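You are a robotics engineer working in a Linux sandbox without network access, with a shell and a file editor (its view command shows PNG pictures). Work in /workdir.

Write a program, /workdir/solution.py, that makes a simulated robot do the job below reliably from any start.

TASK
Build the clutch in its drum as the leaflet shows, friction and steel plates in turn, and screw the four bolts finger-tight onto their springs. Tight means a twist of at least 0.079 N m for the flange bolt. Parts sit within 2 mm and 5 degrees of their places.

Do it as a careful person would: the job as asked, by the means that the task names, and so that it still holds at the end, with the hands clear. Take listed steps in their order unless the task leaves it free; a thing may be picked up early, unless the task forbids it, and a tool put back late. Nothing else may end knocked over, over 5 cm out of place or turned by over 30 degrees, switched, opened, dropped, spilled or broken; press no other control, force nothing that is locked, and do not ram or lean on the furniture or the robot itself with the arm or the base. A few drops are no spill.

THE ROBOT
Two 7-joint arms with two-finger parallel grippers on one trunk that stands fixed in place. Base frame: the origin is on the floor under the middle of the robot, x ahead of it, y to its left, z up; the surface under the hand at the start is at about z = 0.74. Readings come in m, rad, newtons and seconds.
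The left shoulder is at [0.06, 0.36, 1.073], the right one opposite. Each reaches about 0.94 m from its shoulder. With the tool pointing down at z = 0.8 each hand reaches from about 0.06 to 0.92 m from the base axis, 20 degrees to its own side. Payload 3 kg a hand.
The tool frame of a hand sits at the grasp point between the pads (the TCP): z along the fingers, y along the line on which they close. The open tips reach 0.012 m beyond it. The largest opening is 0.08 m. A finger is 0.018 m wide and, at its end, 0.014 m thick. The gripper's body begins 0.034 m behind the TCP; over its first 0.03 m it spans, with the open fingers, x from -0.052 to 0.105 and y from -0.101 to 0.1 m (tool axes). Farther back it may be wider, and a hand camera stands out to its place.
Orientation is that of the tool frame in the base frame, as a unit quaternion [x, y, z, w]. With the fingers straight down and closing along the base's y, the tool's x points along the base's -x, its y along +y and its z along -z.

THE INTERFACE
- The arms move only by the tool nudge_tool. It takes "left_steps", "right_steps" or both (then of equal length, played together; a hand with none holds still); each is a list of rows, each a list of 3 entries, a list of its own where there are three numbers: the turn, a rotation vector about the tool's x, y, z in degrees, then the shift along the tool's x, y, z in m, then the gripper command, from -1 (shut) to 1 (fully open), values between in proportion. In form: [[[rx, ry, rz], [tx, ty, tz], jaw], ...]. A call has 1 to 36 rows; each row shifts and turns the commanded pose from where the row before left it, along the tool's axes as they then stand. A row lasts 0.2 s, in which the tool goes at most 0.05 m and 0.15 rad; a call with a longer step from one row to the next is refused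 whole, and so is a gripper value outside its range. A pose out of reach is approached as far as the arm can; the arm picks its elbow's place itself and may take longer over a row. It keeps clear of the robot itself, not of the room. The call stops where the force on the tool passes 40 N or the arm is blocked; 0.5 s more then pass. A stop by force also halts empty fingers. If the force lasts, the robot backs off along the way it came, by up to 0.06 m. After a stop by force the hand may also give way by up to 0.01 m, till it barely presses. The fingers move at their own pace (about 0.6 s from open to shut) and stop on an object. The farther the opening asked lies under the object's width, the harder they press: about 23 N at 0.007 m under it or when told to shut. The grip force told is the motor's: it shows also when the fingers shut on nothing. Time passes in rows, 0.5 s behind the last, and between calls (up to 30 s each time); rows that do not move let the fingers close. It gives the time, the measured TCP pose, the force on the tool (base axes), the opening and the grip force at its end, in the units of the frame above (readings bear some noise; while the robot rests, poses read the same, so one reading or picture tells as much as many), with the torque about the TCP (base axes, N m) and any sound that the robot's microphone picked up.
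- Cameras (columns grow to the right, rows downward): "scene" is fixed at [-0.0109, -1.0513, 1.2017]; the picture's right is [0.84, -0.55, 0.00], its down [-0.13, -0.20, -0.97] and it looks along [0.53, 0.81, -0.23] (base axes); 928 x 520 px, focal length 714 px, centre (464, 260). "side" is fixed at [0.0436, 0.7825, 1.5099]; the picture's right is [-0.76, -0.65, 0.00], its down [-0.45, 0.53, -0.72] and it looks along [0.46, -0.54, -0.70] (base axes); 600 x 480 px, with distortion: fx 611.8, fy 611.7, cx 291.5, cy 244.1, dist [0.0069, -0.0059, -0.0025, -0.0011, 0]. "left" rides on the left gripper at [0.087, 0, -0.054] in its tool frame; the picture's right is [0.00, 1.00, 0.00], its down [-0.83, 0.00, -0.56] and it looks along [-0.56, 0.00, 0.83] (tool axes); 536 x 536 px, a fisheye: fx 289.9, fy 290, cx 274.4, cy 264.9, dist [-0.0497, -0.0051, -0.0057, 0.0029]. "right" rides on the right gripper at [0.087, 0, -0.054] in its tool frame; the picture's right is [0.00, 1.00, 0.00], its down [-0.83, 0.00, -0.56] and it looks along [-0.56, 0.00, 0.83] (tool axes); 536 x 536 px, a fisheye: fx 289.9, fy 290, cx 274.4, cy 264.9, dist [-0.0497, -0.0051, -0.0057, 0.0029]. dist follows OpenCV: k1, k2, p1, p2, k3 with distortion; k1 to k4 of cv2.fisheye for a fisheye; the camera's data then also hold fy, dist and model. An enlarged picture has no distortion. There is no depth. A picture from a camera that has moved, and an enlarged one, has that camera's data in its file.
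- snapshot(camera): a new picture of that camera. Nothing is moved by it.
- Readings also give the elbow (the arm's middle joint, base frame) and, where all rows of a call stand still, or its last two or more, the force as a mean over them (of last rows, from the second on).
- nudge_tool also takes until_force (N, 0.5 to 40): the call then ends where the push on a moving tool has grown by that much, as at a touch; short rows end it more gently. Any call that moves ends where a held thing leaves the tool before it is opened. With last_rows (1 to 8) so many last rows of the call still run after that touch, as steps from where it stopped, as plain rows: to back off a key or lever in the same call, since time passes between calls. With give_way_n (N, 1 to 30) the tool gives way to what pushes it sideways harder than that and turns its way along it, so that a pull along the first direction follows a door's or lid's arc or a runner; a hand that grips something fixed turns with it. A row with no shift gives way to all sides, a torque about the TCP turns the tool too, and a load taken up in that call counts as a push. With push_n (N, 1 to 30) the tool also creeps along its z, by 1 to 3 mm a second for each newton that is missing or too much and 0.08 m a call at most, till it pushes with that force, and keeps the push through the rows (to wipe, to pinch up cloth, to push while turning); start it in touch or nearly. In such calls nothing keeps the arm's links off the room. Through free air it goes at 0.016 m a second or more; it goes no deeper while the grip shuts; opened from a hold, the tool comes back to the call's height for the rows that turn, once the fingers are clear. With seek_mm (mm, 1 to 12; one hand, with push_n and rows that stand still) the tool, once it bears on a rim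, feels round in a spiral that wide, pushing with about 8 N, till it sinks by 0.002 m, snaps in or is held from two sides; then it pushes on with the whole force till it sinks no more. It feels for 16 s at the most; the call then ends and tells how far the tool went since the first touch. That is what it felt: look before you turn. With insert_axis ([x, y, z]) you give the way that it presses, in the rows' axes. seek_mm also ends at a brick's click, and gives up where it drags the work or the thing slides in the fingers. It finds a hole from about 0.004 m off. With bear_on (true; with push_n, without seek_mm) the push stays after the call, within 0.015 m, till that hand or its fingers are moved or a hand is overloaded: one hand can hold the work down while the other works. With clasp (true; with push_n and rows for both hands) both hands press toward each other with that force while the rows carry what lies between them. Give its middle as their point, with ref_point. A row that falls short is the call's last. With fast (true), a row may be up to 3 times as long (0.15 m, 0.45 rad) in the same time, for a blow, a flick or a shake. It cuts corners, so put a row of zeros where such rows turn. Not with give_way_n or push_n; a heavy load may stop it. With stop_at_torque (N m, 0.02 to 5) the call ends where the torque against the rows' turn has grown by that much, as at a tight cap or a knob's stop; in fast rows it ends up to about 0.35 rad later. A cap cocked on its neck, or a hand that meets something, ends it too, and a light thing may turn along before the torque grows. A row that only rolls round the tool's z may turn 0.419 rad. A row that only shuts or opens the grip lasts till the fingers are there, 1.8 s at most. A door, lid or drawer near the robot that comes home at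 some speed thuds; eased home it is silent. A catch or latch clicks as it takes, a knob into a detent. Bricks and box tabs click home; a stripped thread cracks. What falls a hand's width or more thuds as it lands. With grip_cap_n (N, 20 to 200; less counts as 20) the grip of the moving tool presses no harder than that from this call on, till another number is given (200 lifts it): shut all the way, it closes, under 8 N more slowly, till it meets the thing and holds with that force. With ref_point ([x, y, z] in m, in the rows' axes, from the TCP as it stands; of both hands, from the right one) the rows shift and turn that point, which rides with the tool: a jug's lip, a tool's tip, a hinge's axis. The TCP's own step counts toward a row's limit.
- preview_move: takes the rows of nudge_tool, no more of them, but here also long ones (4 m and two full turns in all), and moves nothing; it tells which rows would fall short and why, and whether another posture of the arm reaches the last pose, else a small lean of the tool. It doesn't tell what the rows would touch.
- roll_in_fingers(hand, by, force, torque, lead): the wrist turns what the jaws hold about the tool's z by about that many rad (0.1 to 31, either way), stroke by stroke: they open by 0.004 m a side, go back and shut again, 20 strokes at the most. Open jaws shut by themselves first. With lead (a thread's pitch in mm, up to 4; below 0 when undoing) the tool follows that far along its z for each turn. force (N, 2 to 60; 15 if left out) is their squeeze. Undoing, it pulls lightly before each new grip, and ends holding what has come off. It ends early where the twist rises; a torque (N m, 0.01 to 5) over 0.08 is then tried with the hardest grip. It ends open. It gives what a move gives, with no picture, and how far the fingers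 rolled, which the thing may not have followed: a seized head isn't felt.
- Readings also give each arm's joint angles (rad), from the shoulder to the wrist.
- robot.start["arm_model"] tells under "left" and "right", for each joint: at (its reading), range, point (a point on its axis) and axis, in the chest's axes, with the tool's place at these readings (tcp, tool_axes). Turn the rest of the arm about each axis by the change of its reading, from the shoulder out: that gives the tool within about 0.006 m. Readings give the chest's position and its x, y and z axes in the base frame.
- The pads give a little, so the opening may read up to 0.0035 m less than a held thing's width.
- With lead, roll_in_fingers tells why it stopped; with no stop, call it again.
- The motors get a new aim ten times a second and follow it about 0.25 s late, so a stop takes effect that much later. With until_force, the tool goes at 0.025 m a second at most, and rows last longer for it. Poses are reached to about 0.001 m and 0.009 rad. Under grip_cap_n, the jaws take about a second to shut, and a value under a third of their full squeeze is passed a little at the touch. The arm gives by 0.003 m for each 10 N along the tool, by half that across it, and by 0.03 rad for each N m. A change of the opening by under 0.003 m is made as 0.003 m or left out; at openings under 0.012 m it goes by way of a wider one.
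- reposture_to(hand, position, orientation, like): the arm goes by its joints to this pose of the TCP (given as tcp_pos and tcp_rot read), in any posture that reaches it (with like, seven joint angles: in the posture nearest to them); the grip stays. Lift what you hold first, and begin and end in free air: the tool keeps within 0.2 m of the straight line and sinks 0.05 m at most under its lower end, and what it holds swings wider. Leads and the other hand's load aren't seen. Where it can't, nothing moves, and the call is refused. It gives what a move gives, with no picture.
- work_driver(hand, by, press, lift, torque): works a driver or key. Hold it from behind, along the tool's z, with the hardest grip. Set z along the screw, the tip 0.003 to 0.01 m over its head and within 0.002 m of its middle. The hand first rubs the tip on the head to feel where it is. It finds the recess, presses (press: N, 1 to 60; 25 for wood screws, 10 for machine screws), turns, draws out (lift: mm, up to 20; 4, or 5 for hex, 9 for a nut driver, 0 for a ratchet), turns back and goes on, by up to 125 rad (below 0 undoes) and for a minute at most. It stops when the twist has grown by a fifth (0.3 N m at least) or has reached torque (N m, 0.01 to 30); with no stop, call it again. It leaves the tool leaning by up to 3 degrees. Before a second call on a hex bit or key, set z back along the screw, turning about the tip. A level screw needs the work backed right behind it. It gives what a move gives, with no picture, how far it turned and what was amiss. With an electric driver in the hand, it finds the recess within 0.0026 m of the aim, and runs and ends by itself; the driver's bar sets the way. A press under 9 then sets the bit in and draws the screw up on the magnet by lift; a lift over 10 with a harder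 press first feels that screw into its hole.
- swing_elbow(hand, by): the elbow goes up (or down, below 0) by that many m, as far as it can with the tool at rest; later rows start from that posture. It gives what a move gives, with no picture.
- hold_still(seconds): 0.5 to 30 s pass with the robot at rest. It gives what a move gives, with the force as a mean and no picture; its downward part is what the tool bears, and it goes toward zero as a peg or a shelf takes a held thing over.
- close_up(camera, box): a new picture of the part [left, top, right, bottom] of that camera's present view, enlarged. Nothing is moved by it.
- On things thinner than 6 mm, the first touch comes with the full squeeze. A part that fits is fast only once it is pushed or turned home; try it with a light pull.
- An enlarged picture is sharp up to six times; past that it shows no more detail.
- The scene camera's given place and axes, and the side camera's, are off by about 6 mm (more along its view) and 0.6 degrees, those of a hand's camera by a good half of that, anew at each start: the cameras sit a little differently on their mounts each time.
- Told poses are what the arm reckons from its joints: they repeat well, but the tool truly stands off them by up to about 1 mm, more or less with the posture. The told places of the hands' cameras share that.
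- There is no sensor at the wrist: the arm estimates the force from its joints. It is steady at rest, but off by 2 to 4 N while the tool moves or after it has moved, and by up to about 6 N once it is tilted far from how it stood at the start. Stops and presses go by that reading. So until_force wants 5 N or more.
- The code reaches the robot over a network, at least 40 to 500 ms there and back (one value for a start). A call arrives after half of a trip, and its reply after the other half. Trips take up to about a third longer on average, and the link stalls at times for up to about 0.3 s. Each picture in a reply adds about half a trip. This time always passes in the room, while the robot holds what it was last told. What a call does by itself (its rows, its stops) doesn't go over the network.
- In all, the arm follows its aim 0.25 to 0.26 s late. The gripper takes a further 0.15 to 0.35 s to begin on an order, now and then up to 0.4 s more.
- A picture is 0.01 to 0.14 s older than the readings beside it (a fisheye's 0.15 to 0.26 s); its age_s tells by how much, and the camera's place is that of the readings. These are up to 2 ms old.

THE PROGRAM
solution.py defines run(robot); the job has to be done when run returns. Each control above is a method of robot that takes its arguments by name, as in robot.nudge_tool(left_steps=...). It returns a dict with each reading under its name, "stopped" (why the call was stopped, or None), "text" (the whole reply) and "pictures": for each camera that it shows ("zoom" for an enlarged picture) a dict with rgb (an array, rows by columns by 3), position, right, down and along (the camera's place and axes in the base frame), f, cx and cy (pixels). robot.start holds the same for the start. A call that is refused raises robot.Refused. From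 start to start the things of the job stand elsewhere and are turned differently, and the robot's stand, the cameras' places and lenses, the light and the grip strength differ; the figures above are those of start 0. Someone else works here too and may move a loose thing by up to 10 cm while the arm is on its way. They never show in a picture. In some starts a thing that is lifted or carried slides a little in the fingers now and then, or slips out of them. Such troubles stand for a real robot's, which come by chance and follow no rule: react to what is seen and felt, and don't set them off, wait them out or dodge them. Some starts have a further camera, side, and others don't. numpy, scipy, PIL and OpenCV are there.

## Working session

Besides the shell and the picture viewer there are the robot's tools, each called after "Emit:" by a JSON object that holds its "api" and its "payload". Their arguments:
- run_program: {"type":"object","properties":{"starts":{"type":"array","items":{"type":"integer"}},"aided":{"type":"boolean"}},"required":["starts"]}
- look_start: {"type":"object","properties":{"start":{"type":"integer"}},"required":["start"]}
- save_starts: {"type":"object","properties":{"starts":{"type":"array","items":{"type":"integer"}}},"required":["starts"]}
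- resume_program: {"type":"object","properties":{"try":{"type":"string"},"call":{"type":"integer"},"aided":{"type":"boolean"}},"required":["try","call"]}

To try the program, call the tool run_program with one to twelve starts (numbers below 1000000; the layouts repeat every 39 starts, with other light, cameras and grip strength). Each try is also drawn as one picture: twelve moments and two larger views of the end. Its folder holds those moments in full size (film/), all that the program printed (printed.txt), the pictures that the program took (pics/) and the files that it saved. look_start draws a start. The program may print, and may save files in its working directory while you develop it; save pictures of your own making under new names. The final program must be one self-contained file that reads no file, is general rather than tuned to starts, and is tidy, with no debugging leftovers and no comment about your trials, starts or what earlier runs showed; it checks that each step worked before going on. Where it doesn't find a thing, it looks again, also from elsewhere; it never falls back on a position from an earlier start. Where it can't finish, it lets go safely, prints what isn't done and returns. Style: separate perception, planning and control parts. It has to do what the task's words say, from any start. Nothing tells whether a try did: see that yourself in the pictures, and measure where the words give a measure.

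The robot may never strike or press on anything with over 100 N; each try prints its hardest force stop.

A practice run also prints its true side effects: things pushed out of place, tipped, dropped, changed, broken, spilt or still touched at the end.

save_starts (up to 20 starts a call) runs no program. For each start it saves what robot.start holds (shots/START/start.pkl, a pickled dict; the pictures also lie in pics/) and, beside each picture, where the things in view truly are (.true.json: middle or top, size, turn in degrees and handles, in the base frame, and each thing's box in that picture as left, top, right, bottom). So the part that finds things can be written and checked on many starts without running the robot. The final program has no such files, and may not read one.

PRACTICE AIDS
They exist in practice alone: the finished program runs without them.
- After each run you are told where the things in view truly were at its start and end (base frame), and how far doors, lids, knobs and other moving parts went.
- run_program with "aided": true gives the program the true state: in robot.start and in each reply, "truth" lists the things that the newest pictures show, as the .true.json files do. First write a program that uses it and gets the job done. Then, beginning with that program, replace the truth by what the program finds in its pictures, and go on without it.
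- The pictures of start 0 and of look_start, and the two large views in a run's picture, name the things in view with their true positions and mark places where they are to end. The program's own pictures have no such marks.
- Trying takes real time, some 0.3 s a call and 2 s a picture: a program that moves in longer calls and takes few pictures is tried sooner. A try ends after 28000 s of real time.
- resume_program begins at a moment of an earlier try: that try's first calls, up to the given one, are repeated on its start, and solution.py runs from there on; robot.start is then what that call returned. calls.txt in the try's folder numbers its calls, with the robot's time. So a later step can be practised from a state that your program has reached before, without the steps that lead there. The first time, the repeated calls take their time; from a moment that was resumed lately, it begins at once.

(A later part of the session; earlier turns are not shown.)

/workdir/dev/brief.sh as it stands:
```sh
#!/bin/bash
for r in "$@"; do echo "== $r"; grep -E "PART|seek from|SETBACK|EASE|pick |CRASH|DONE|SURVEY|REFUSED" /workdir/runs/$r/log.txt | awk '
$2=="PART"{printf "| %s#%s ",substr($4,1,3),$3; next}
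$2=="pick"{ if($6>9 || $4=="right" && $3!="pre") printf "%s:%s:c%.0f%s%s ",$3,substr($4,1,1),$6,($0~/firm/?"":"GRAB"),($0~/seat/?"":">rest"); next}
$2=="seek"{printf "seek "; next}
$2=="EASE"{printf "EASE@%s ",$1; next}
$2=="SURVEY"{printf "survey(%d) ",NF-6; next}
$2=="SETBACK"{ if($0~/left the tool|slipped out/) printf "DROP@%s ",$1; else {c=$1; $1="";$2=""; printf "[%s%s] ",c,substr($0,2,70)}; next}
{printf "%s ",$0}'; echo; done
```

Emit:
{"api": "run_program", "payload": {"starts": [62,64,66,67,69,73,74,134]}}

```text
start 62: the program ran to its end; ended at 2086 s after 685 calls; force stops 0; side effects: none; picture: runs/030_start62/film.png
truly, at the start (base frame, m): splined hub middle [0.57, 0.274, 0.763], turned -81.0 degrees; brown friction plate middle [0.606, 0.431, 0.758], turned -90.0 degrees; steel plate middle [0.602, -0.042, 0.758], turned -85.0 degrees; brown friction plate middle [0.606, 0.579, 0.758], turned -76.0 degrees; steel plate middle [0.601, -0.183, 0.758], turned -75.0 degrees; brown friction plate middle [0.758, 0.431, 0.758], turned -62.0 degrees; steel plate middle [0.754, -0.043, 0.758], turned -65.0 degrees; brown friction plate middle [0.758, 0.579, 0.758], turned -48.0 degrees; webbed pressure plate middle [0.752, -0.282, 0.757], turned -94.0 degrees; lifter pin middle [0.678, 0.101, 0.753], turned 12.0 degrees; blue spring middle [0.792, 0.116, 0.761], turned 171.0 degrees; blue spring middle [0.443, 0.161, 0.753], turned 114.0 degrees; blue spring middle [0.744, 0.066, 0.753], turned -25.0 degrees; blue spring middle [0.806, 0.08, 0.753], turned -111.0 degrees; flange bolt middle [0.725, 0.278, 0.762], turned 67.0 degrees; flange bolt middle [0.47, 0.311, 0.754], turned 13.0 degrees
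truly, at the end (base frame, m): splined hub middle [0.747, 0.2, 0.797], turned -90.0 degrees; brown friction plate middle [0.747, 0.2, 0.779], turned 0.0 degrees; steel plate middle [0.747, 0.2, 0.782], turned 1.0 degrees; brown friction plate middle [0.747, 0.2, 0.788], turned 0.0 degrees; steel plate middle [0.748, 0.2, 0.791], turned 1.0 degrees; brown friction plate middle [0.747, 0.2, 0.793], turned -135.0 degrees; steel plate middle [0.748, 0.2, 0.786], turned 31.0 degrees; brown friction plate middle [0.747, 0.2, 0.784], turned -135.0 degrees; webbed pressure plate middle [0.747, 0.199, 0.806], turned 180.0 degrees; lifter pin middle [0.747, 0.199, 0.804], turned 101.0 degrees; blue spring middle [0.766, 0.18, 0.817], turned -162.0 degrees; blue spring middle [0.766, 0.218, 0.817], turned -15.0 degrees; blue spring middle [0.728, 0.219, 0.817], turned 24.0 degrees; blue spring middle [0.728, 0.18, 0.817], turned -83.0 degrees; flange bolt middle [0.766, 0.219, 0.826], turned 112.0 degrees; flange bolt middle [0.728, 0.181, 0.826], turned -63.0 degrees
Setback: a part slipped out of the left hand.
Setback: a part slipped out of the left hand.
The clutch is built and its four bolts are tight.

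start 64: the program ran to its end; ended at 2053 s after 638 calls; force stops 0; side effects: none; picture: runs/030_start64/film.png
truly, at the start (base frame, m): splined hub middle [0.605, 0.234, 0.763], turned -78.0 degrees; brown friction plate middle [0.638, 0.387, 0.758], turned -90.0 degrees; steel plate middle [0.646, -0.1, 0.758], turned -86.0 degrees; brown friction plate middle [0.637, 0.535, 0.758], turned -76.0 degrees; steel plate middle [0.643, -0.24, 0.758], turned -76.0 degrees; brown friction plate middle [0.79, 0.388, 0.758], turned -62.0 degrees; steel plate middle [0.798, -0.103, 0.758], turned -66.0 degrees; brown friction plate middle [0.789, 0.536, 0.758], turned -48.0 degrees; webbed pressure plate middle [0.796, -0.338, 0.758], turned -156.0 degrees; lifter pin middle [0.534, -0.123, 0.753], turned -17.0 degrees; blue spring middle [0.812, 0.272, 0.753], turned -7.0 degrees; blue spring middle [0.776, 0.258, 0.753], turned 143.0 degrees; blue spring middle [0.484, 0.083, 0.753], turned 108.0 degrees; blue spring middle [0.768, 0.076, 0.761], turned -170.0 degrees; flange bolt middle [0.533, 0.09, 0.754], turned -12.0 degrees; flange bolt middle [0.636, 0.102, 0.763], turned 162.0 degrees
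truly, at the end (base frame, m): splined hub middle [0.797, 0.15, 0.797], turned -89.0 degrees; brown friction plate middle [0.797, 0.15, 0.779], turned 0.0 degrees; steel plate middle [0.797, 0.15, 0.782], turned 0.0 degrees; brown friction plate middle [0.797, 0.15, 0.788], turned 90.0 degrees; steel plate middle [0.797, 0.15, 0.786], turned 1.0 degrees; brown friction plate middle [0.797, 0.15, 0.793], turned -134.0 degrees; steel plate middle [0.797, 0.15, 0.791], turned 31.0 degrees; brown friction plate middle [0.797, 0.15, 0.784], turned -135.0 degrees; webbed pressure plate middle [0.797, 0.149, 0.806], turned 91.0 degrees; lifter pin middle [0.797, 0.15, 0.804], turned -17.0 degrees; blue spring middle [0.779, 0.131, 0.817], turned -61.0 degrees; blue spring middle [0.816, 0.169, 0.817], turned -162.0 degrees; blue spring middle [0.778, 0.168, 0.817], turned 108.0 degrees; blue spring middle [0.817, 0.131, 0.817], turned 143.0 degrees; flange bolt middle [0.778, 0.168, 0.826], turned -74.0 degrees; flange bolt middle [0.817, 0.131, 0.826], turned -174.0 degrees
Setback: a part slipped out of the left hand.
The clutch is built and its four bolts are tight.

start 66: the program ran to its end; ended at 1865 s after 561 calls; force stops 0; side effects: none; picture: runs/030_start66/film.png
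truly, at the start (base frame, m): splined hub middle [0.562, 0.328, 0.763], turned -92.0 degrees; brown friction plate middle [0.606, 0.481, 0.758], turned -90.0 degrees; steel plate middle [0.573, 0.006, 0.758], turned -82.0 degrees; brown friction plate middle [0.606, 0.629, 0.758], turned -76.0 degrees; steel plate middle [0.579, -0.134, 0.758], turned -73.0 degrees; brown friction plate middle [0.758, 0.481, 0.758], turned -62.0 degrees; steel plate middle [0.725, 0.013, 0.758], turned -63.0 degrees; brown friction plate middle [0.758, 0.629, 0.758], turned -48.0 degrees; webbed pressure plate middle [0.736, -0.208, 0.759], turned 73.0 degrees; lifter pin middle [0.448, 0.239, 0.753], turned 72.0 degrees; blue spring middle [0.68, 0.307, 0.761], turned -112.0 degrees; blue spring middle [0.76, 0.37, 0.753], turned -117.0 degrees; blue spring middle [0.516, 0.223, 0.762], turned -180.0 degrees; blue spring middle [0.464, 0.533, 0.753], turned 177.0 degrees; flange bolt middle [0.66, 0.154, 0.754], turned 163.0 degrees; flange bolt middle [0.477, 0.137, 0.754], turned 137.0 degrees
truly, at the end (base frame, m): splined hub middle [0.747, 0.25, 0.797], turned -90.0 degrees; brown friction plate middle [0.747, 0.25, 0.779], turned -179.0 degrees; steel plate middle [0.747, 0.25, 0.782], turned 0.0 degrees; brown friction plate middle [0.747, 0.25, 0.788], turned 0.0 degrees; steel plate middle [0.747, 0.25, 0.791], turned 1.0 degrees; brown friction plate middle [0.747, 0.25, 0.793], turned -135.0 degrees; steel plate middle [0.747, 0.25, 0.786], turned 31.0 degrees; brown friction plate middle [0.747, 0.25, 0.784], turned -135.0 degrees; webbed pressure plate middle [0.747, 0.25, 0.806], turned 0.0 degrees; lifter pin middle [0.747, 0.25, 0.804], turned 70.0 degrees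; blue spring middle [0.766, 0.269, 0.817], turned -42.0 degrees; blue spring middle [0.727, 0.269, 0.817], turned -171.0 degrees; blue spring middle [0.728, 0.231, 0.817], turned 157.0 degrees; blue spring middle [0.765, 0.231, 0.817], turned 117.0 degrees; flange bolt middle [0.766, 0.231, 0.826], turned 125.0 degrees; flange bolt middle [0.728, 0.269, 0.826], turned 44.0 degrees
The clutch is built and its four bolts are tight.

start 67: the program ran to its end; ended at 1910 s after 614 calls; force stops 0; side effects: none; picture: runs/030_start67/film.png
truly, at the start (base frame, m): splined hub middle [0.559, 0.333, 0.763], turned -66.0 degrees; brown friction plate middle [0.59, 0.515, 0.758], turned -94.0 degrees; steel plate middle [0.6, 0.012, 0.758], turned -89.0 degrees; brown friction plate middle [0.602, 0.662, 0.758], turned -80.0 degrees; steel plate middle [0.591, -0.128, 0.758], turned -79.0 degrees; brown friction plate middle [0.742, 0.503, 0.758], turned -66.0 degrees; steel plate middle [0.752, 0.002, 0.758], turned -69.0 degrees; brown friction plate middle [0.753, 0.651, 0.758], turned -52.0 degrees; webbed pressure plate middle [0.799, -0.187, 0.759], turned -6.0 degrees; lifter pin middle [0.614, 0.196, 0.762], turned 123.0 degrees; blue spring middle [0.784, 0.128, 0.753], turned -134.0 degrees; blue spring middle [0.415, 0.33, 0.753], turned 100.0 degrees; blue spring middle [0.562, 0.122, 0.762], turned 128.0 degrees; blue spring middle [0.683, 0.189, 0.761], turned 56.0 degrees; flange bolt middle [0.461, 0.301, 0.754], turned 61.0 degrees; flange bolt middle [0.438, 0.194, 0.754], turned 92.0 degrees
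truly, at the end (base frame, m): splined hub middle [0.747, 0.25, 0.797], turned -90.0 degrees; brown friction plate middle [0.747, 0.25, 0.779], turned -180.0 degrees; steel plate middle [0.747, 0.25, 0.782], turned 0.0 degrees; brown friction plate middle [0.747, 0.25, 0.788], turned 0.0 degrees; steel plate middle [0.748, 0.25, 0.791], turned 30.0 degrees; brown friction plate middle [0.747, 0.25, 0.793], turned -135.0 degrees; steel plate middle [0.748, 0.25, 0.786], turned 30.0 degrees; brown friction plate middle [0.747, 0.25, 0.784], turned -180.0 degrees; webbed pressure plate middle [0.747, 0.25, 0.806], turned 0.0 degrees; lifter pin middle [0.747, 0.25, 0.804], turned 122.0 degrees; blue spring middle [0.728, 0.231, 0.817], turned -171.0 degrees; blue spring middle [0.767, 0.269, 0.817], turned 100.0 degrees; blue spring middle [0.765, 0.231, 0.817], turned 144.0 degrees; blue spring middle [0.728, 0.269, 0.817], turned 26.0 degrees; flange bolt middle [0.766, 0.269, 0.826], turned 42.0 degrees; flange bolt middle [0.728, 0.231, 0.826], turned 58.0 degrees
Setback: a part slipped out of the left hand.
The clutch is built and its four bolts are tight.

start 69: the program ran to its end; ended at 2061 s after 570 calls; force stops 0; side effects: none; picture: runs/030_start69/film.png
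truly, at the start (base frame, m): splined hub middle [0.492, 0.325, 0.763], turned -117.0 degrees; brown friction plate middle [0.656, 0.431, 0.758], turned -90.0 degrees; steel plate middle [0.637, -0.049, 0.758], turned -83.0 degrees; brown friction plate middle [0.656, 0.579, 0.758], turned -76.0 degrees; steel plate middle [0.642, -0.19, 0.758], turned -73.0 degrees; brown friction plate middle [0.808, 0.431, 0.758], turned -62.0 degrees; steel plate middle [0.789, -0.044, 0.758], turned -63.0 degrees; brown friction plate middle [0.808, 0.579, 0.758], turned -48.0 degrees; webbed pressure plate middle [0.828, -0.215, 0.76], turned 111.0 degrees; lifter pin middle [0.825, 0.308, 0.753], turned 45.0 degrees; blue spring middle [0.453, -0.018, 0.753], turned 29.0 degrees; blue spring middle [0.431, 0.07, 0.753], turned -101.0 degrees; blue spring middle [0.838, 0.076, 0.753], turned 101.0 degrees; blue spring middle [0.473, 0.04, 0.753], turned 97.0 degrees; flange bolt middle [0.783, 0.107, 0.754], turned -17.0 degrees; flange bolt middle [0.545, 0.461, 0.754], turned -86.0 degrees
truly, at the end (base frame, m): splined hub middle [0.797, 0.2, 0.797], turned -90.0 degrees; brown friction plate middle [0.797, 0.2, 0.779], turned 0.0 degrees; steel plate middle [0.797, 0.201, 0.782], turned 0.0 degrees; brown friction plate middle [0.798, 0.2, 0.788], turned 0.0 degrees; steel plate middle [0.798, 0.2, 0.791], turned 0.0 degrees; brown friction plate middle [0.797, 0.2, 0.793], turned -90.0 degrees; steel plate middle [0.797, 0.2, 0.786], turned 31.0 degrees; brown friction plate middle [0.798, 0.2, 0.784], turned -135.0 degrees; webbed pressure plate middle [0.797, 0.2, 0.806], turned 90.0 degrees; lifter pin middle [0.797, 0.2, 0.804], turned -176.0 degrees; blue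 spring middle [0.778, 0.181, 0.817], turned 27.0 degrees; blue spring middle [0.817, 0.219, 0.817], turned -104.0 degrees; blue spring middle [0.816, 0.181, 0.817], turned 130.0 degrees; blue spring middle [0.778, 0.219, 0.817], turned 96.0 degrees; flange bolt middle [0.816, 0.219, 0.826], turned -77.0 degrees; flange bolt middle [0.778, 0.219, 0.826], turned -131.0 degrees
The clutch is built and its four bolts are tight.

start 73: the program ran to its end; ended at 2024 s after 622 calls; force stops 0; side effects: none; picture: runs/030_start73/film.png
truly, at the start (base frame, m): splined hub middle [0.554, 0.271, 0.763], turned -95.0 degrees; brown friction plate middle [0.606, 0.431, 0.758], turned -90.0 degrees; steel plate middle [0.579, -0.046, 0.758], turned -87.0 degrees; brown friction plate middle [0.606, 0.579, 0.758], turned -76.0 degrees; steel plate middle [0.575, -0.186, 0.758], turned -77.0 degrees; brown friction plate middle [0.758, 0.431, 0.758], turned -62.0 degrees; steel plate middle [0.731, -0.05, 0.758], turned -67.0 degrees; brown friction plate middle [0.758, 0.579, 0.758], turned -48.0 degrees; webbed pressure plate middle [0.727, -0.191, 0.76], turned -72.0 degrees; lifter pin middle [0.459, 0.207, 0.753], turned -98.0 degrees; blue spring middle [0.428, 0.017, 0.753], turned -163.0 degrees; blue spring middle [0.66, 0.306, 0.753], turned 171.0 degrees; blue spring middle [0.703, 0.318, 0.753], turned 132.0 degrees; blue spring middle [0.484, 0.057, 0.753], turned -86.0 degrees; flange bolt middle [0.493, 0.165, 0.754], turned 94.0 degrees; flange bolt middle [0.787, 0.11, 0.754], turned 92.0 degrees
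truly, at the end (base frame, m): splined hub middle [0.747, 0.2, 0.797], turned 0.0 degrees; brown friction plate middle [0.747, 0.2, 0.779], turned 0.0 degrees; steel plate middle [0.747, 0.2, 0.782], turned 0.0 degrees; brown friction plate middle [0.747, 0.2, 0.793], turned 0.0 degrees; steel plate middle [0.747, 0.2, 0.786], turned 0.0 degrees; brown friction plate middle [0.747, 0.2, 0.788], turned -135.0 degrees; steel plate middle [0.747, 0.2, 0.791], turned 31.0 degrees; brown friction plate middle [0.747, 0.2, 0.784], turned -135.0 degrees; webbed pressure plate middle [0.747, 0.2, 0.806], turned -91.0 degrees; lifter pin middle [0.747, 0.2, 0.804], turned -76.0 degrees; blue spring middle [0.727, 0.181, 0.817], turned -164.0 degrees; blue spring middle [0.766, 0.219, 0.817], turned 179.0 degrees; blue spring middle [0.766, 0.181, 0.817], turned 160.0 degrees; blue spring middle [0.728, 0.219, 0.817], turned -86.0 degrees; flange bolt middle [0.766, 0.181, 0.826], turned 124.0 degrees; flange bolt middle [0.728, 0.181, 0.826], turned 62.0 degrees
Setback: a part slipped out of the left hand.
The clutch is built and its four bolts are tight.

start 74: the program ran to its end; ended at 2147 s after 630 calls; force stops 0; side effects: none; picture: runs/030_start74/film.png
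truly, at the start (base frame, m): splined hub middle [0.575, 0.325, 0.763], turned -78.0 degrees; brown friction plate middle [0.519, 0.506, 0.758], turned -94.0 degrees; steel plate middle [0.606, 0.016, 0.758], turned -85.0 degrees; brown friction plate middle [0.53, 0.654, 0.758], turned -80.0 degrees; steel plate middle [0.606, -0.125, 0.758], turned -75.0 degrees; brown friction plate middle [0.671, 0.495, 0.758], turned -66.0 degrees; steel plate middle [0.758, 0.016, 0.758], turned -65.0 degrees; brown friction plate middle [0.682, 0.643, 0.758], turned -52.0 degrees; webbed pressure plate middle [0.783, -0.179, 0.76], turned -13.0 degrees; lifter pin middle [0.442, 0.206, 0.753], turned 114.0 degrees; blue spring middle [0.808, 0.131, 0.753], turned 131.0 degrees; blue spring middle [0.781, 0.362, 0.753], turned -6.0 degrees; blue spring middle [0.434, 0.133, 0.753], turned 173.0 degrees; blue spring middle [0.691, 0.193, 0.761], turned -4.0 degrees; flange bolt middle [0.471, 0.336, 0.754], turned -149.0 degrees; flange bolt middle [0.505, -0.011, 0.754], turned 47.0 degrees
truly, at the end (base frame, m): splined hub middle [0.747, 0.25, 0.797], turned -90.0 degrees; brown friction plate middle [0.747, 0.25, 0.779], turned 0.0 degrees; steel plate middle [0.747, 0.25, 0.782], turned 0.0 degrees; brown friction plate middle [0.747, 0.25, 0.788], turned 0.0 degrees; steel plate middle [0.747, 0.25, 0.791], turned 30.0 degrees; brown friction plate middle [0.747, 0.25, 0.793], turned 45.0 degrees; steel plate middle [0.747, 0.251, 0.786], turned 31.0 degrees; brown friction plate middle [0.747, 0.25, 0.784], turned -135.0 degrees; webbed pressure plate middle [0.747, 0.25, 0.806], turned 0.0 degrees; lifter pin middle [0.747, 0.25, 0.804], turned 116.0 degrees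; blue spring middle [0.766, 0.231, 0.817], turned 146.0 degrees; blue spring middle [0.766, 0.27, 0.817], turned -47.0 degrees; blue spring middle [0.728, 0.269, 0.817], turned 171.0 degrees; blue spring middle [0.729, 0.231, 0.817], turned -106.0 degrees; flange bolt middle [0.728, 0.231, 0.826], turned 124.0 degrees; flange bolt middle [0.766, 0.269, 0.826], turned 138.0 degrees
Setback: the bolt has moved.
The clutch is built and its four bolts are tight.

start 134: the program ran to its end; ended at 2116 s after 649 calls; force stops 0; side effects: none; picture: runs/030_start134/film.png
truly, at the start (base frame, m): splined hub middle [0.617, 0.177, 0.763], turned -81.0 degrees; brown friction plate middle [0.652, 0.342, 0.758], turned -93.0 degrees; steel plate middle [0.656, -0.135, 0.758], turned -85.0 degrees; brown friction plate middle [0.659, 0.49, 0.758], turned -79.0 degrees; steel plate middle [0.656, -0.275, 0.758], turned -75.0 degrees; brown friction plate middle [0.804, 0.335, 0.758], turned -65.0 degrees; steel plate middle [0.808, -0.135, 0.758], turned -65.0 degrees; brown friction plate middle [0.811, 0.483, 0.758], turned -51.0 degrees; webbed pressure plate middle [0.823, -0.304, 0.76], turned 164.0 degrees; lifter pin middle [0.524, -0.091, 0.753], turned 142.0 degrees; blue spring middle [0.534, 0.288, 0.753], turned -32.0 degrees; blue spring middle [0.643, 0.071, 0.762], turned -109.0 degrees; blue spring middle [0.509, 0.026, 0.753], turned 178.0 degrees; blue spring middle [0.836, 0.03, 0.761], turned 171.0 degrees; flange bolt middle [0.795, 0.005, 0.754], turned -16.0 degrees; flange bolt middle [0.735, -0.007, 0.754], turned -38.0 degrees
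truly, at the end (base frame, m): splined hub middle [0.797, 0.1, 0.797], turned 0.0 degrees; brown friction plate middle [0.797, 0.1, 0.784], turned 0.0 degrees; steel plate middle [0.797, 0.1, 0.782], turned -90.0 degrees; brown friction plate middle [0.798, 0.1, 0.793], turned 0.0 degrees; steel plate middle [0.798, 0.1, 0.791], turned 180.0 degrees; brown friction plate middle [0.797, 0.1, 0.788], turned -135.0 degrees; steel plate middle [0.798, 0.1, 0.786], turned -59.0 degrees; brown friction plate middle [0.798, 0.1, 0.779], turned -135.0 degrees; webbed pressure plate middle [0.797, 0.1, 0.806], turned 179.0 degrees; lifter pin middle [0.797, 0.1, 0.804], turned 142.0 degrees; blue spring middle [0.778, 0.12, 0.817], turned -34.0 degrees; blue spring middle [0.817, 0.119, 0.817], turned -113.0 degrees; blue spring middle [0.778, 0.082, 0.817], turned 174.0 degrees; blue spring middle [0.816, 0.081, 0.817], turned 43.0 degrees; flange bolt middle [0.816, 0.119, 0.826], turned -71.0 degrees; flange bolt middle [0.778, 0.081, 0.826], turned -128.0 degrees
Setback: the pressure plate has moved.
The clutch is built and its four bolts are tight.
```

```bash
cd /workdir && dev/brief.sh 030_start62 030_start64 030_start66 030_start67 030_start69 030_start73 030_start74 030_start134; for r in runs/030_*; do echo $r; grep roll_in $r/log.txt | sed -E "s/.*'stopped': (None|'[^']*'|\"[^\"]*\").*'fingers rolled': ([-0-9.]+).*/\2 \1/" | sed -E 's/[a-z ,;:]*(about [0-9.]+ N m).*/ \1/; s/ None//; s/ .[a-z ,;:]*torque asked.*/ ASKED/' | tr '\n' '|' | cut -c1-900; echo; done
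```

```text
== 030_start62
survey(18) | hub#0 | fri#1 | ste#2 DROP@c107 survey(16) | ste#2 EASE@c167 | fri#3 | ste#4 | fri#5 | ste#6 EASE@c278 | fri#7 | lif#8 | pre#9 pre:r:c10>rest | spr#10 | spr#11 DROP@c422 survey(7) | spr#11 spr:l:c14 | spr#12 | spr#13 | bol#14 | bol#15 | bol#16 | bol#17 c685 DONE left 0 t 2085.50 
== 030_start64
survey(18) | hub#0 | fri#1 | ste#2 | fri#3 | ste#4 | fri#5 DROP@c186 survey(13) | fri#5 | ste#6 ste:r:c11>rest | fri#7 | lif#8 | pre#9 pre:r:c10>rest | spr#10 | spr#11 | spr#12 | spr#13 | bol#14 | bol#15 | bol#16 | bol#17 seek c638 DONE left 0 t 2052.60 
== 030_start66
survey(18) | hub#0 | fri#1 | ste#2 | fri#3 | ste#4 | fri#5 | ste#6 | fri#7 | lif#8 | pre#9 pre:r:c10>rest | spr#10 | spr#11 | spr#12 | spr#13 | bol#14 | bol#15 | bol#16 | bol#17 c561 DONE left 0 t 1864.80 
== 030_start67
survey(18) | hub#0 | fri#1 | ste#2 | fri#3 DROP@c136 survey(15) | fri#3 | ste#4 | fri#5 | ste#6 ste:l:c9 | fri#7 | lif#8 | pre#9 pre:r:c11>rest | spr#10 | spr#11 | spr#12 | spr#13 | bol#14 | bol#15 | bol#16 | bol#17 c614 DONE left 0 t 1909.80 
== 030_start69
survey(18) | hub#0 | fri#1 | ste#2 EASE@c129 | fri#3 | ste#4 | fri#5 | ste#6 | fri#7 | lif#8 | pre#9 pre:r:c11>rest | spr#10 | spr#11 | spr#12 | spr#13 | bol#14 | bol#15 | bol#16 | bol#17 c570 DONE left 0 t 2060.90 
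== 030_start73
survey(18) | hub#0 DROP@c64 survey(18) | hub#0 | fri#1 | ste#2 | fri#3 | ste#4 | fri#5 | ste#6 | fri#7 | lif#8 | pre#9 pre:r:c9>rest | spr#10 | spr#11 | spr#12 | spr#13 | bol#14 | bol#15 | bol#16 | bol#17 bol:l:c14 c622 DONE left 0 t 2023.70 
== 030_start74
survey(18) | hub#0 | fri#1 | ste#2 | fri#3 | ste#4 EASE@c171 | fri#5 | ste#6 | fri#7 | lif#8 | pre#9 pre:r:c10>rest | spr#10 | spr#11 | spr#12 | spr#13 | bol#14 [c438 the bolt has moved] survey(4) | bol#14 | bol#15 | bol#16 | bol#17 bol:l:c48>rest bol:l:c19 c630 DONE left 0 t 2147.20 
== 030_start134
survey(18) | hub#0 | fri#1 | ste#2 | fri#3 | ste#4 ste:r:c11>rest | fri#5 | ste#6 ste:r:c12 | fri#7 | lif#8 | pre#9 pre:r:c10>rest [c328 the pressure plate has moved] survey(9) | pre#9 | spr#10 | spr#11 | spr#12 | spr#13 spr:r:c51GRAB>rest | bol#14 | bol#15 | bol#16 | bol#17 bol:l:c9 c649 DONE left 0 t 2116.40 
runs/030_start134
c524     ! roll_in_fingers {'left_mean force': [-1.12, 0.11, 0.36], 'right_mean force': [-1.91, -1.66, 0.68], 'fingers rolled': 19.722, 'strokes': 7}|c526     ! roll_in_fingers {'left_mean force': [-0.52, -0.69, -0.01], 'right_mean force': [1.66, -0.31, 0.05], 'fingers rolled': 15.533, 'strokes': 6}|3.211 ASKED|0.035 ASKED|c562     ! roll_in_fingers {'left_mean force': [-1.79, -1.43, -0.49], 'right_mean force': [0.07, 0.07, -0.04], 'fingers rolled': 19.548, 'strokes': 7}|c564     ! roll_in_fingers {'left_mean force': [-0.39, -1.2, 0.31], 'right_mean force': [1.91, 0.69, 0.14], 'fingers rolled': 15.708, 'strokes': 6}|1.78 ASKED|0.035 ASKED|c593     ! roll_in_fingers {'left_mean force': [-0.88, -1.27, -0.19], 'right_mean force': [1.0, 0.6, 1.16], 'fingers rolled': 19.548, 'strokes': 7}|c595     ! roll_in_fingers {'left_mean force': [-0.84, -0.71, 0.91], 'right_mean force': [-1.14, 2.27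, -1

runs/030_start62
c564     ! roll_in_fingers {'left_mean force': [2.23, 0.86, 0.86], 'right_mean force': [0.18, -0.08, -0.91], 'fingers rolled': 19.722, 'strokes': 7}|c566     ! roll_in_fingers {'left_mean force': [-0.04, 0.15, 0.44], 'right_mean force': [0.91, 0.49, -1.42], 'fingers rolled': 15.708, 'strokes': 6}|3.211 ASKED|0.035 ASKED|c598     ! roll_in_fingers {'left_mean force': [0.94, 1.55, -0.26], 'right_mean force': [1.84, 0.83, -1.04], 'fingers rolled': 19.722, 'strokes': 7}|c600     ! roll_in_fingers {'left_mean force': [0.24, -0.11, -1.4], 'right_mean force': [1.53, 1.71, -0.85], 'fingers rolled': 15.533, 'strokes': 6}|1.78 ASKED|0.035 ASKED|c632     ! roll_in_fingers {'left_mean force': [1.66, 0.9, 0.13], 'right_mean force': [0.09, 0.18, -1.01], 'fingers rolled': 19.722, 'strokes': 7}|c634     ! roll_in_fingers {'left_mean force': [0.66, -0.27, 1.38], 'right_mean force': [1.12, 0.9, -1.44], 'f

runs/030_start64
c504     ! roll_in_fingers {'left_mean force': [-0.19, 1.42, -1.34], 'right_mean force': [-0.4, -1.07, 3.39], 'fingers rolled': 19.548, 'strokes': 7}|c506     ! roll_in_fingers {'left_mean force': [-0.24, -0.39, -2.25], 'right_mean force': [0.82, -0.39, 1.61], 'fingers rolled': 15.708, 'strokes': 6}|3.229 ASKED|0.035 ASKED|c535     ! roll_in_fingers {'left_mean force': [0.03, 0.18, -2.93], 'right_mean force': [-0.74, -1.29, 0.5], 'fingers rolled': 19.548, 'strokes': 7}|c537     ! roll_in_fingers {'left_mean force': [0.71, 0.72, -2.7], 'right_mean force': [0.75, -1.06, 1.49], 'fingers rolled': 15.708, 'strokes': 6}|2.199 ASKED|0.035 ASKED|c569     ! roll_in_fingers {'left_mean force': [1.69, 0.33, -1.37], 'right_mean force': [0.1, -1.31, 1.44], 'fingers rolled': 19.722, 'strokes': 7}|c571     ! roll_in_fingers {'left_mean force': [-0.02, 0.57, -2.72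], 'right_mean force': [1.72, -0.79, 1.7

runs/030_start66
c449     ! roll_in_fingers {'left_mean force': [0.93, 1.52, 1.16], 'right_mean force': [-0.87, -2.13, 1.06], 'fingers rolled': 19.722, 'strokes': 7}|c451     ! roll_in_fingers {'left_mean force': [0.59, 0.02, 0.34], 'right_mean force': [-1.13, -0.8, 0.4], 'fingers rolled': 15.533, 'strokes': 6}|3.211 ASKED|0.035 ASKED|c481     ! roll_in_fingers {'left_mean force': [1.25, 1.14, 0.2], 'right_mean force': [-1.84, -1.46, -1.51], 'fingers rolled': 19.548, 'strokes': 7}|c483     ! roll_in_fingers {'left_mean force': [1.33, 0.25, 1.42], 'right_mean force': [-1.09, -1.96, -0.33], 'fingers rolled': 15.708, 'strokes': 6}|2.199 ASKED|0.017 ASKED|c513     ! roll_in_fingers {'left_mean force': [1.6, 0.35, 0.62], 'right_mean force': [-1.81, -0.88, -0.7], 'fingers rolled': 19.722, 'strokes': 7}|c515     ! roll_in_fingers {'left_mean force': [2.12, 1.19, 0.52], 'right_mean force': [-1.14, -2.42, 0.18], 

runs/030_start67
c504     ! roll_in_fingers {'left_mean force': [-0.33, 0.29, -0.83], 'right_mean force': [0.19, -1.61, 1.33], 'fingers rolled': 19.722, 'strokes': 7}|c506     ! roll_in_fingers {'left_mean force': [0.45, 1.83, -1.21], 'right_mean force': [-0.92, 0.16, 1.8], 'fingers rolled': 15.533, 'strokes': 6}|3.211 ASKED|0.035 ASKED|c536     ! roll_in_fingers {'left_mean force': [0.68, 0.91, -1.45], 'right_mean force': [-0.44, 0.03, 3.39], 'fingers rolled': 19.548, 'strokes': 7}|c538     ! roll_in_fingers {'left_mean force': [0.53, 1.49, -2.2], 'right_mean force': [0.25, -0.6, 2.37], 'fingers rolled': 15.708, 'strokes': 6}|1.536 ASKED|0.035 ASKED|c567     ! roll_in_fingers {'left_mean force': [0.54, 0.24, -1.46], 'right_mean force': [-1.31, 0.04, 1.54], 'fingers rolled': 19.722, 'strokes': 7}|c569     ! roll_in_fingers {'left_mean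 force': [0.33, -0.99, -1.22], 'right_mean force': [-0.29, -0.56, 0.83]

runs/030_start69
c449     ! roll_in_fingers {'left_mean force': [1.77, 0.14, -0.43], 'right_mean force': [-0.99, -0.92, 0.84], 'fingers rolled': 19.548, 'strokes': 7}|c451     ! roll_in_fingers {'left_mean force': [0.24, 1.08, 1.04], 'right_mean force': [-0.65, -0.77, 0.78], 'fingers rolled': 15.708, 'strokes': 6}|3.229 ASKED|0.035 ASKED|c480     ! roll_in_fingers {'left_mean force': [1.27, 0.84, 0.38], 'right_mean force': [0.31, 0.47, -1.03], 'fingers rolled': 19.548, 'strokes': 7}|c482     ! roll_in_fingers {'left_mean force': [1.01, 1.8, 0.89], 'right_mean force': [0.24, -1.39, 0.88], 'fingers rolled': 15.533, 'strokes': 6}|2.182 ASKED|0.035 ASKED|c513     ! roll_in_fingers {'left_mean force': [0.17, 3.48, -1.07], 'right_mean force': [0.2, -0.72, -0.15], 'fingers rolled': 19.548, 'strokes': 7}|c515     ! roll_in_fingers {'left_mean force': [1.42, 2.44, -0.29], 'right_mean force': [-0.07, -1.5, 0.87], 

runs/030_start73
c495     ! roll_in_fingers {'left_mean force': [-0.06, -0.93, -1.1], 'right_mean force': [1.46, -2.65, -1.86], 'fingers rolled': 19.722, 'strokes': 7}|c497     ! roll_in_fingers {'left_mean force': [-0.97, -0.57, -0.47], 'right_mean force': [2.41, -1.77, -0.22], 'fingers rolled': 15.708, 'strokes': 6}|3.211 ASKED|0.035 ASKED|c529     ! roll_in_fingers {'left_mean force': [-0.93, -0.04, -0.92], 'right_mean force': [1.22, -2.23, -2.49], 'fingers rolled': 19.548, 'strokes': 7}|c531     ! roll_in_fingers {'left_mean force': [0.62, -0.51, 0.62], 'right_mean force': [0.85, -2.89, -2.45], 'fingers rolled': 15.708, 'strokes': 6}|2.199 ASKED|0.035 ASKED|c565     ! roll_in_fingers {'left_mean force': [-0.67, 0.01, 0.18], 'right_mean force': [1.82, -1.65, -2.98], 'fingers rolled': 19.722, 'strokes':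 7}|c567     ! roll_in_fingers {'left_mean force': [-0.68, -0.61, -0.47], 'right_mean force': [-0.46,

runs/030_start74
c491     ! roll_in_fingers {'left_mean force': [0.82, -1.39, 0.21], 'right_mean force': [1.96, -0.05, 1.3], 'fingers rolled': 19.548, 'strokes': 7}|c493     ! roll_in_fingers {'left_mean force': [0.9, -2.4, -2.16], 'right_mean force': [1.4, -0.22, 0.37], 'fingers rolled': 15.708, 'strokes': 6}|3.229 ASKED|0.035 ASKED|c522     ! roll_in_fingers {'left_mean force': [2.05, -2.7, -2.67], 'right_mean force': [-0.51, -2.26, -0.45], 'fingers rolled': 19.548, 'strokes': 7}|c524     ! roll_in_fingers {'left_mean force': [2.21, -0.61, -1.35], 'right_mean force': [0.76, -0.07, 0.29], 'fingers rolled': 15.708, 'strokes': 6}|1.955 ASKED|0.035 ASKED|c550     ! roll_in_fingers {'left_mean force': [1.14, -1.71, -2.32], 'right_mean force': [-0.31, -1.86, 1.05], 'fingers rolled': 19.722, 'strokes': 7}|c552     ! roll_in_fingers {'left_mean force': [1.24, -0.75, -0.93], 'right_mean force': [0.03, -0.62, 1.
```

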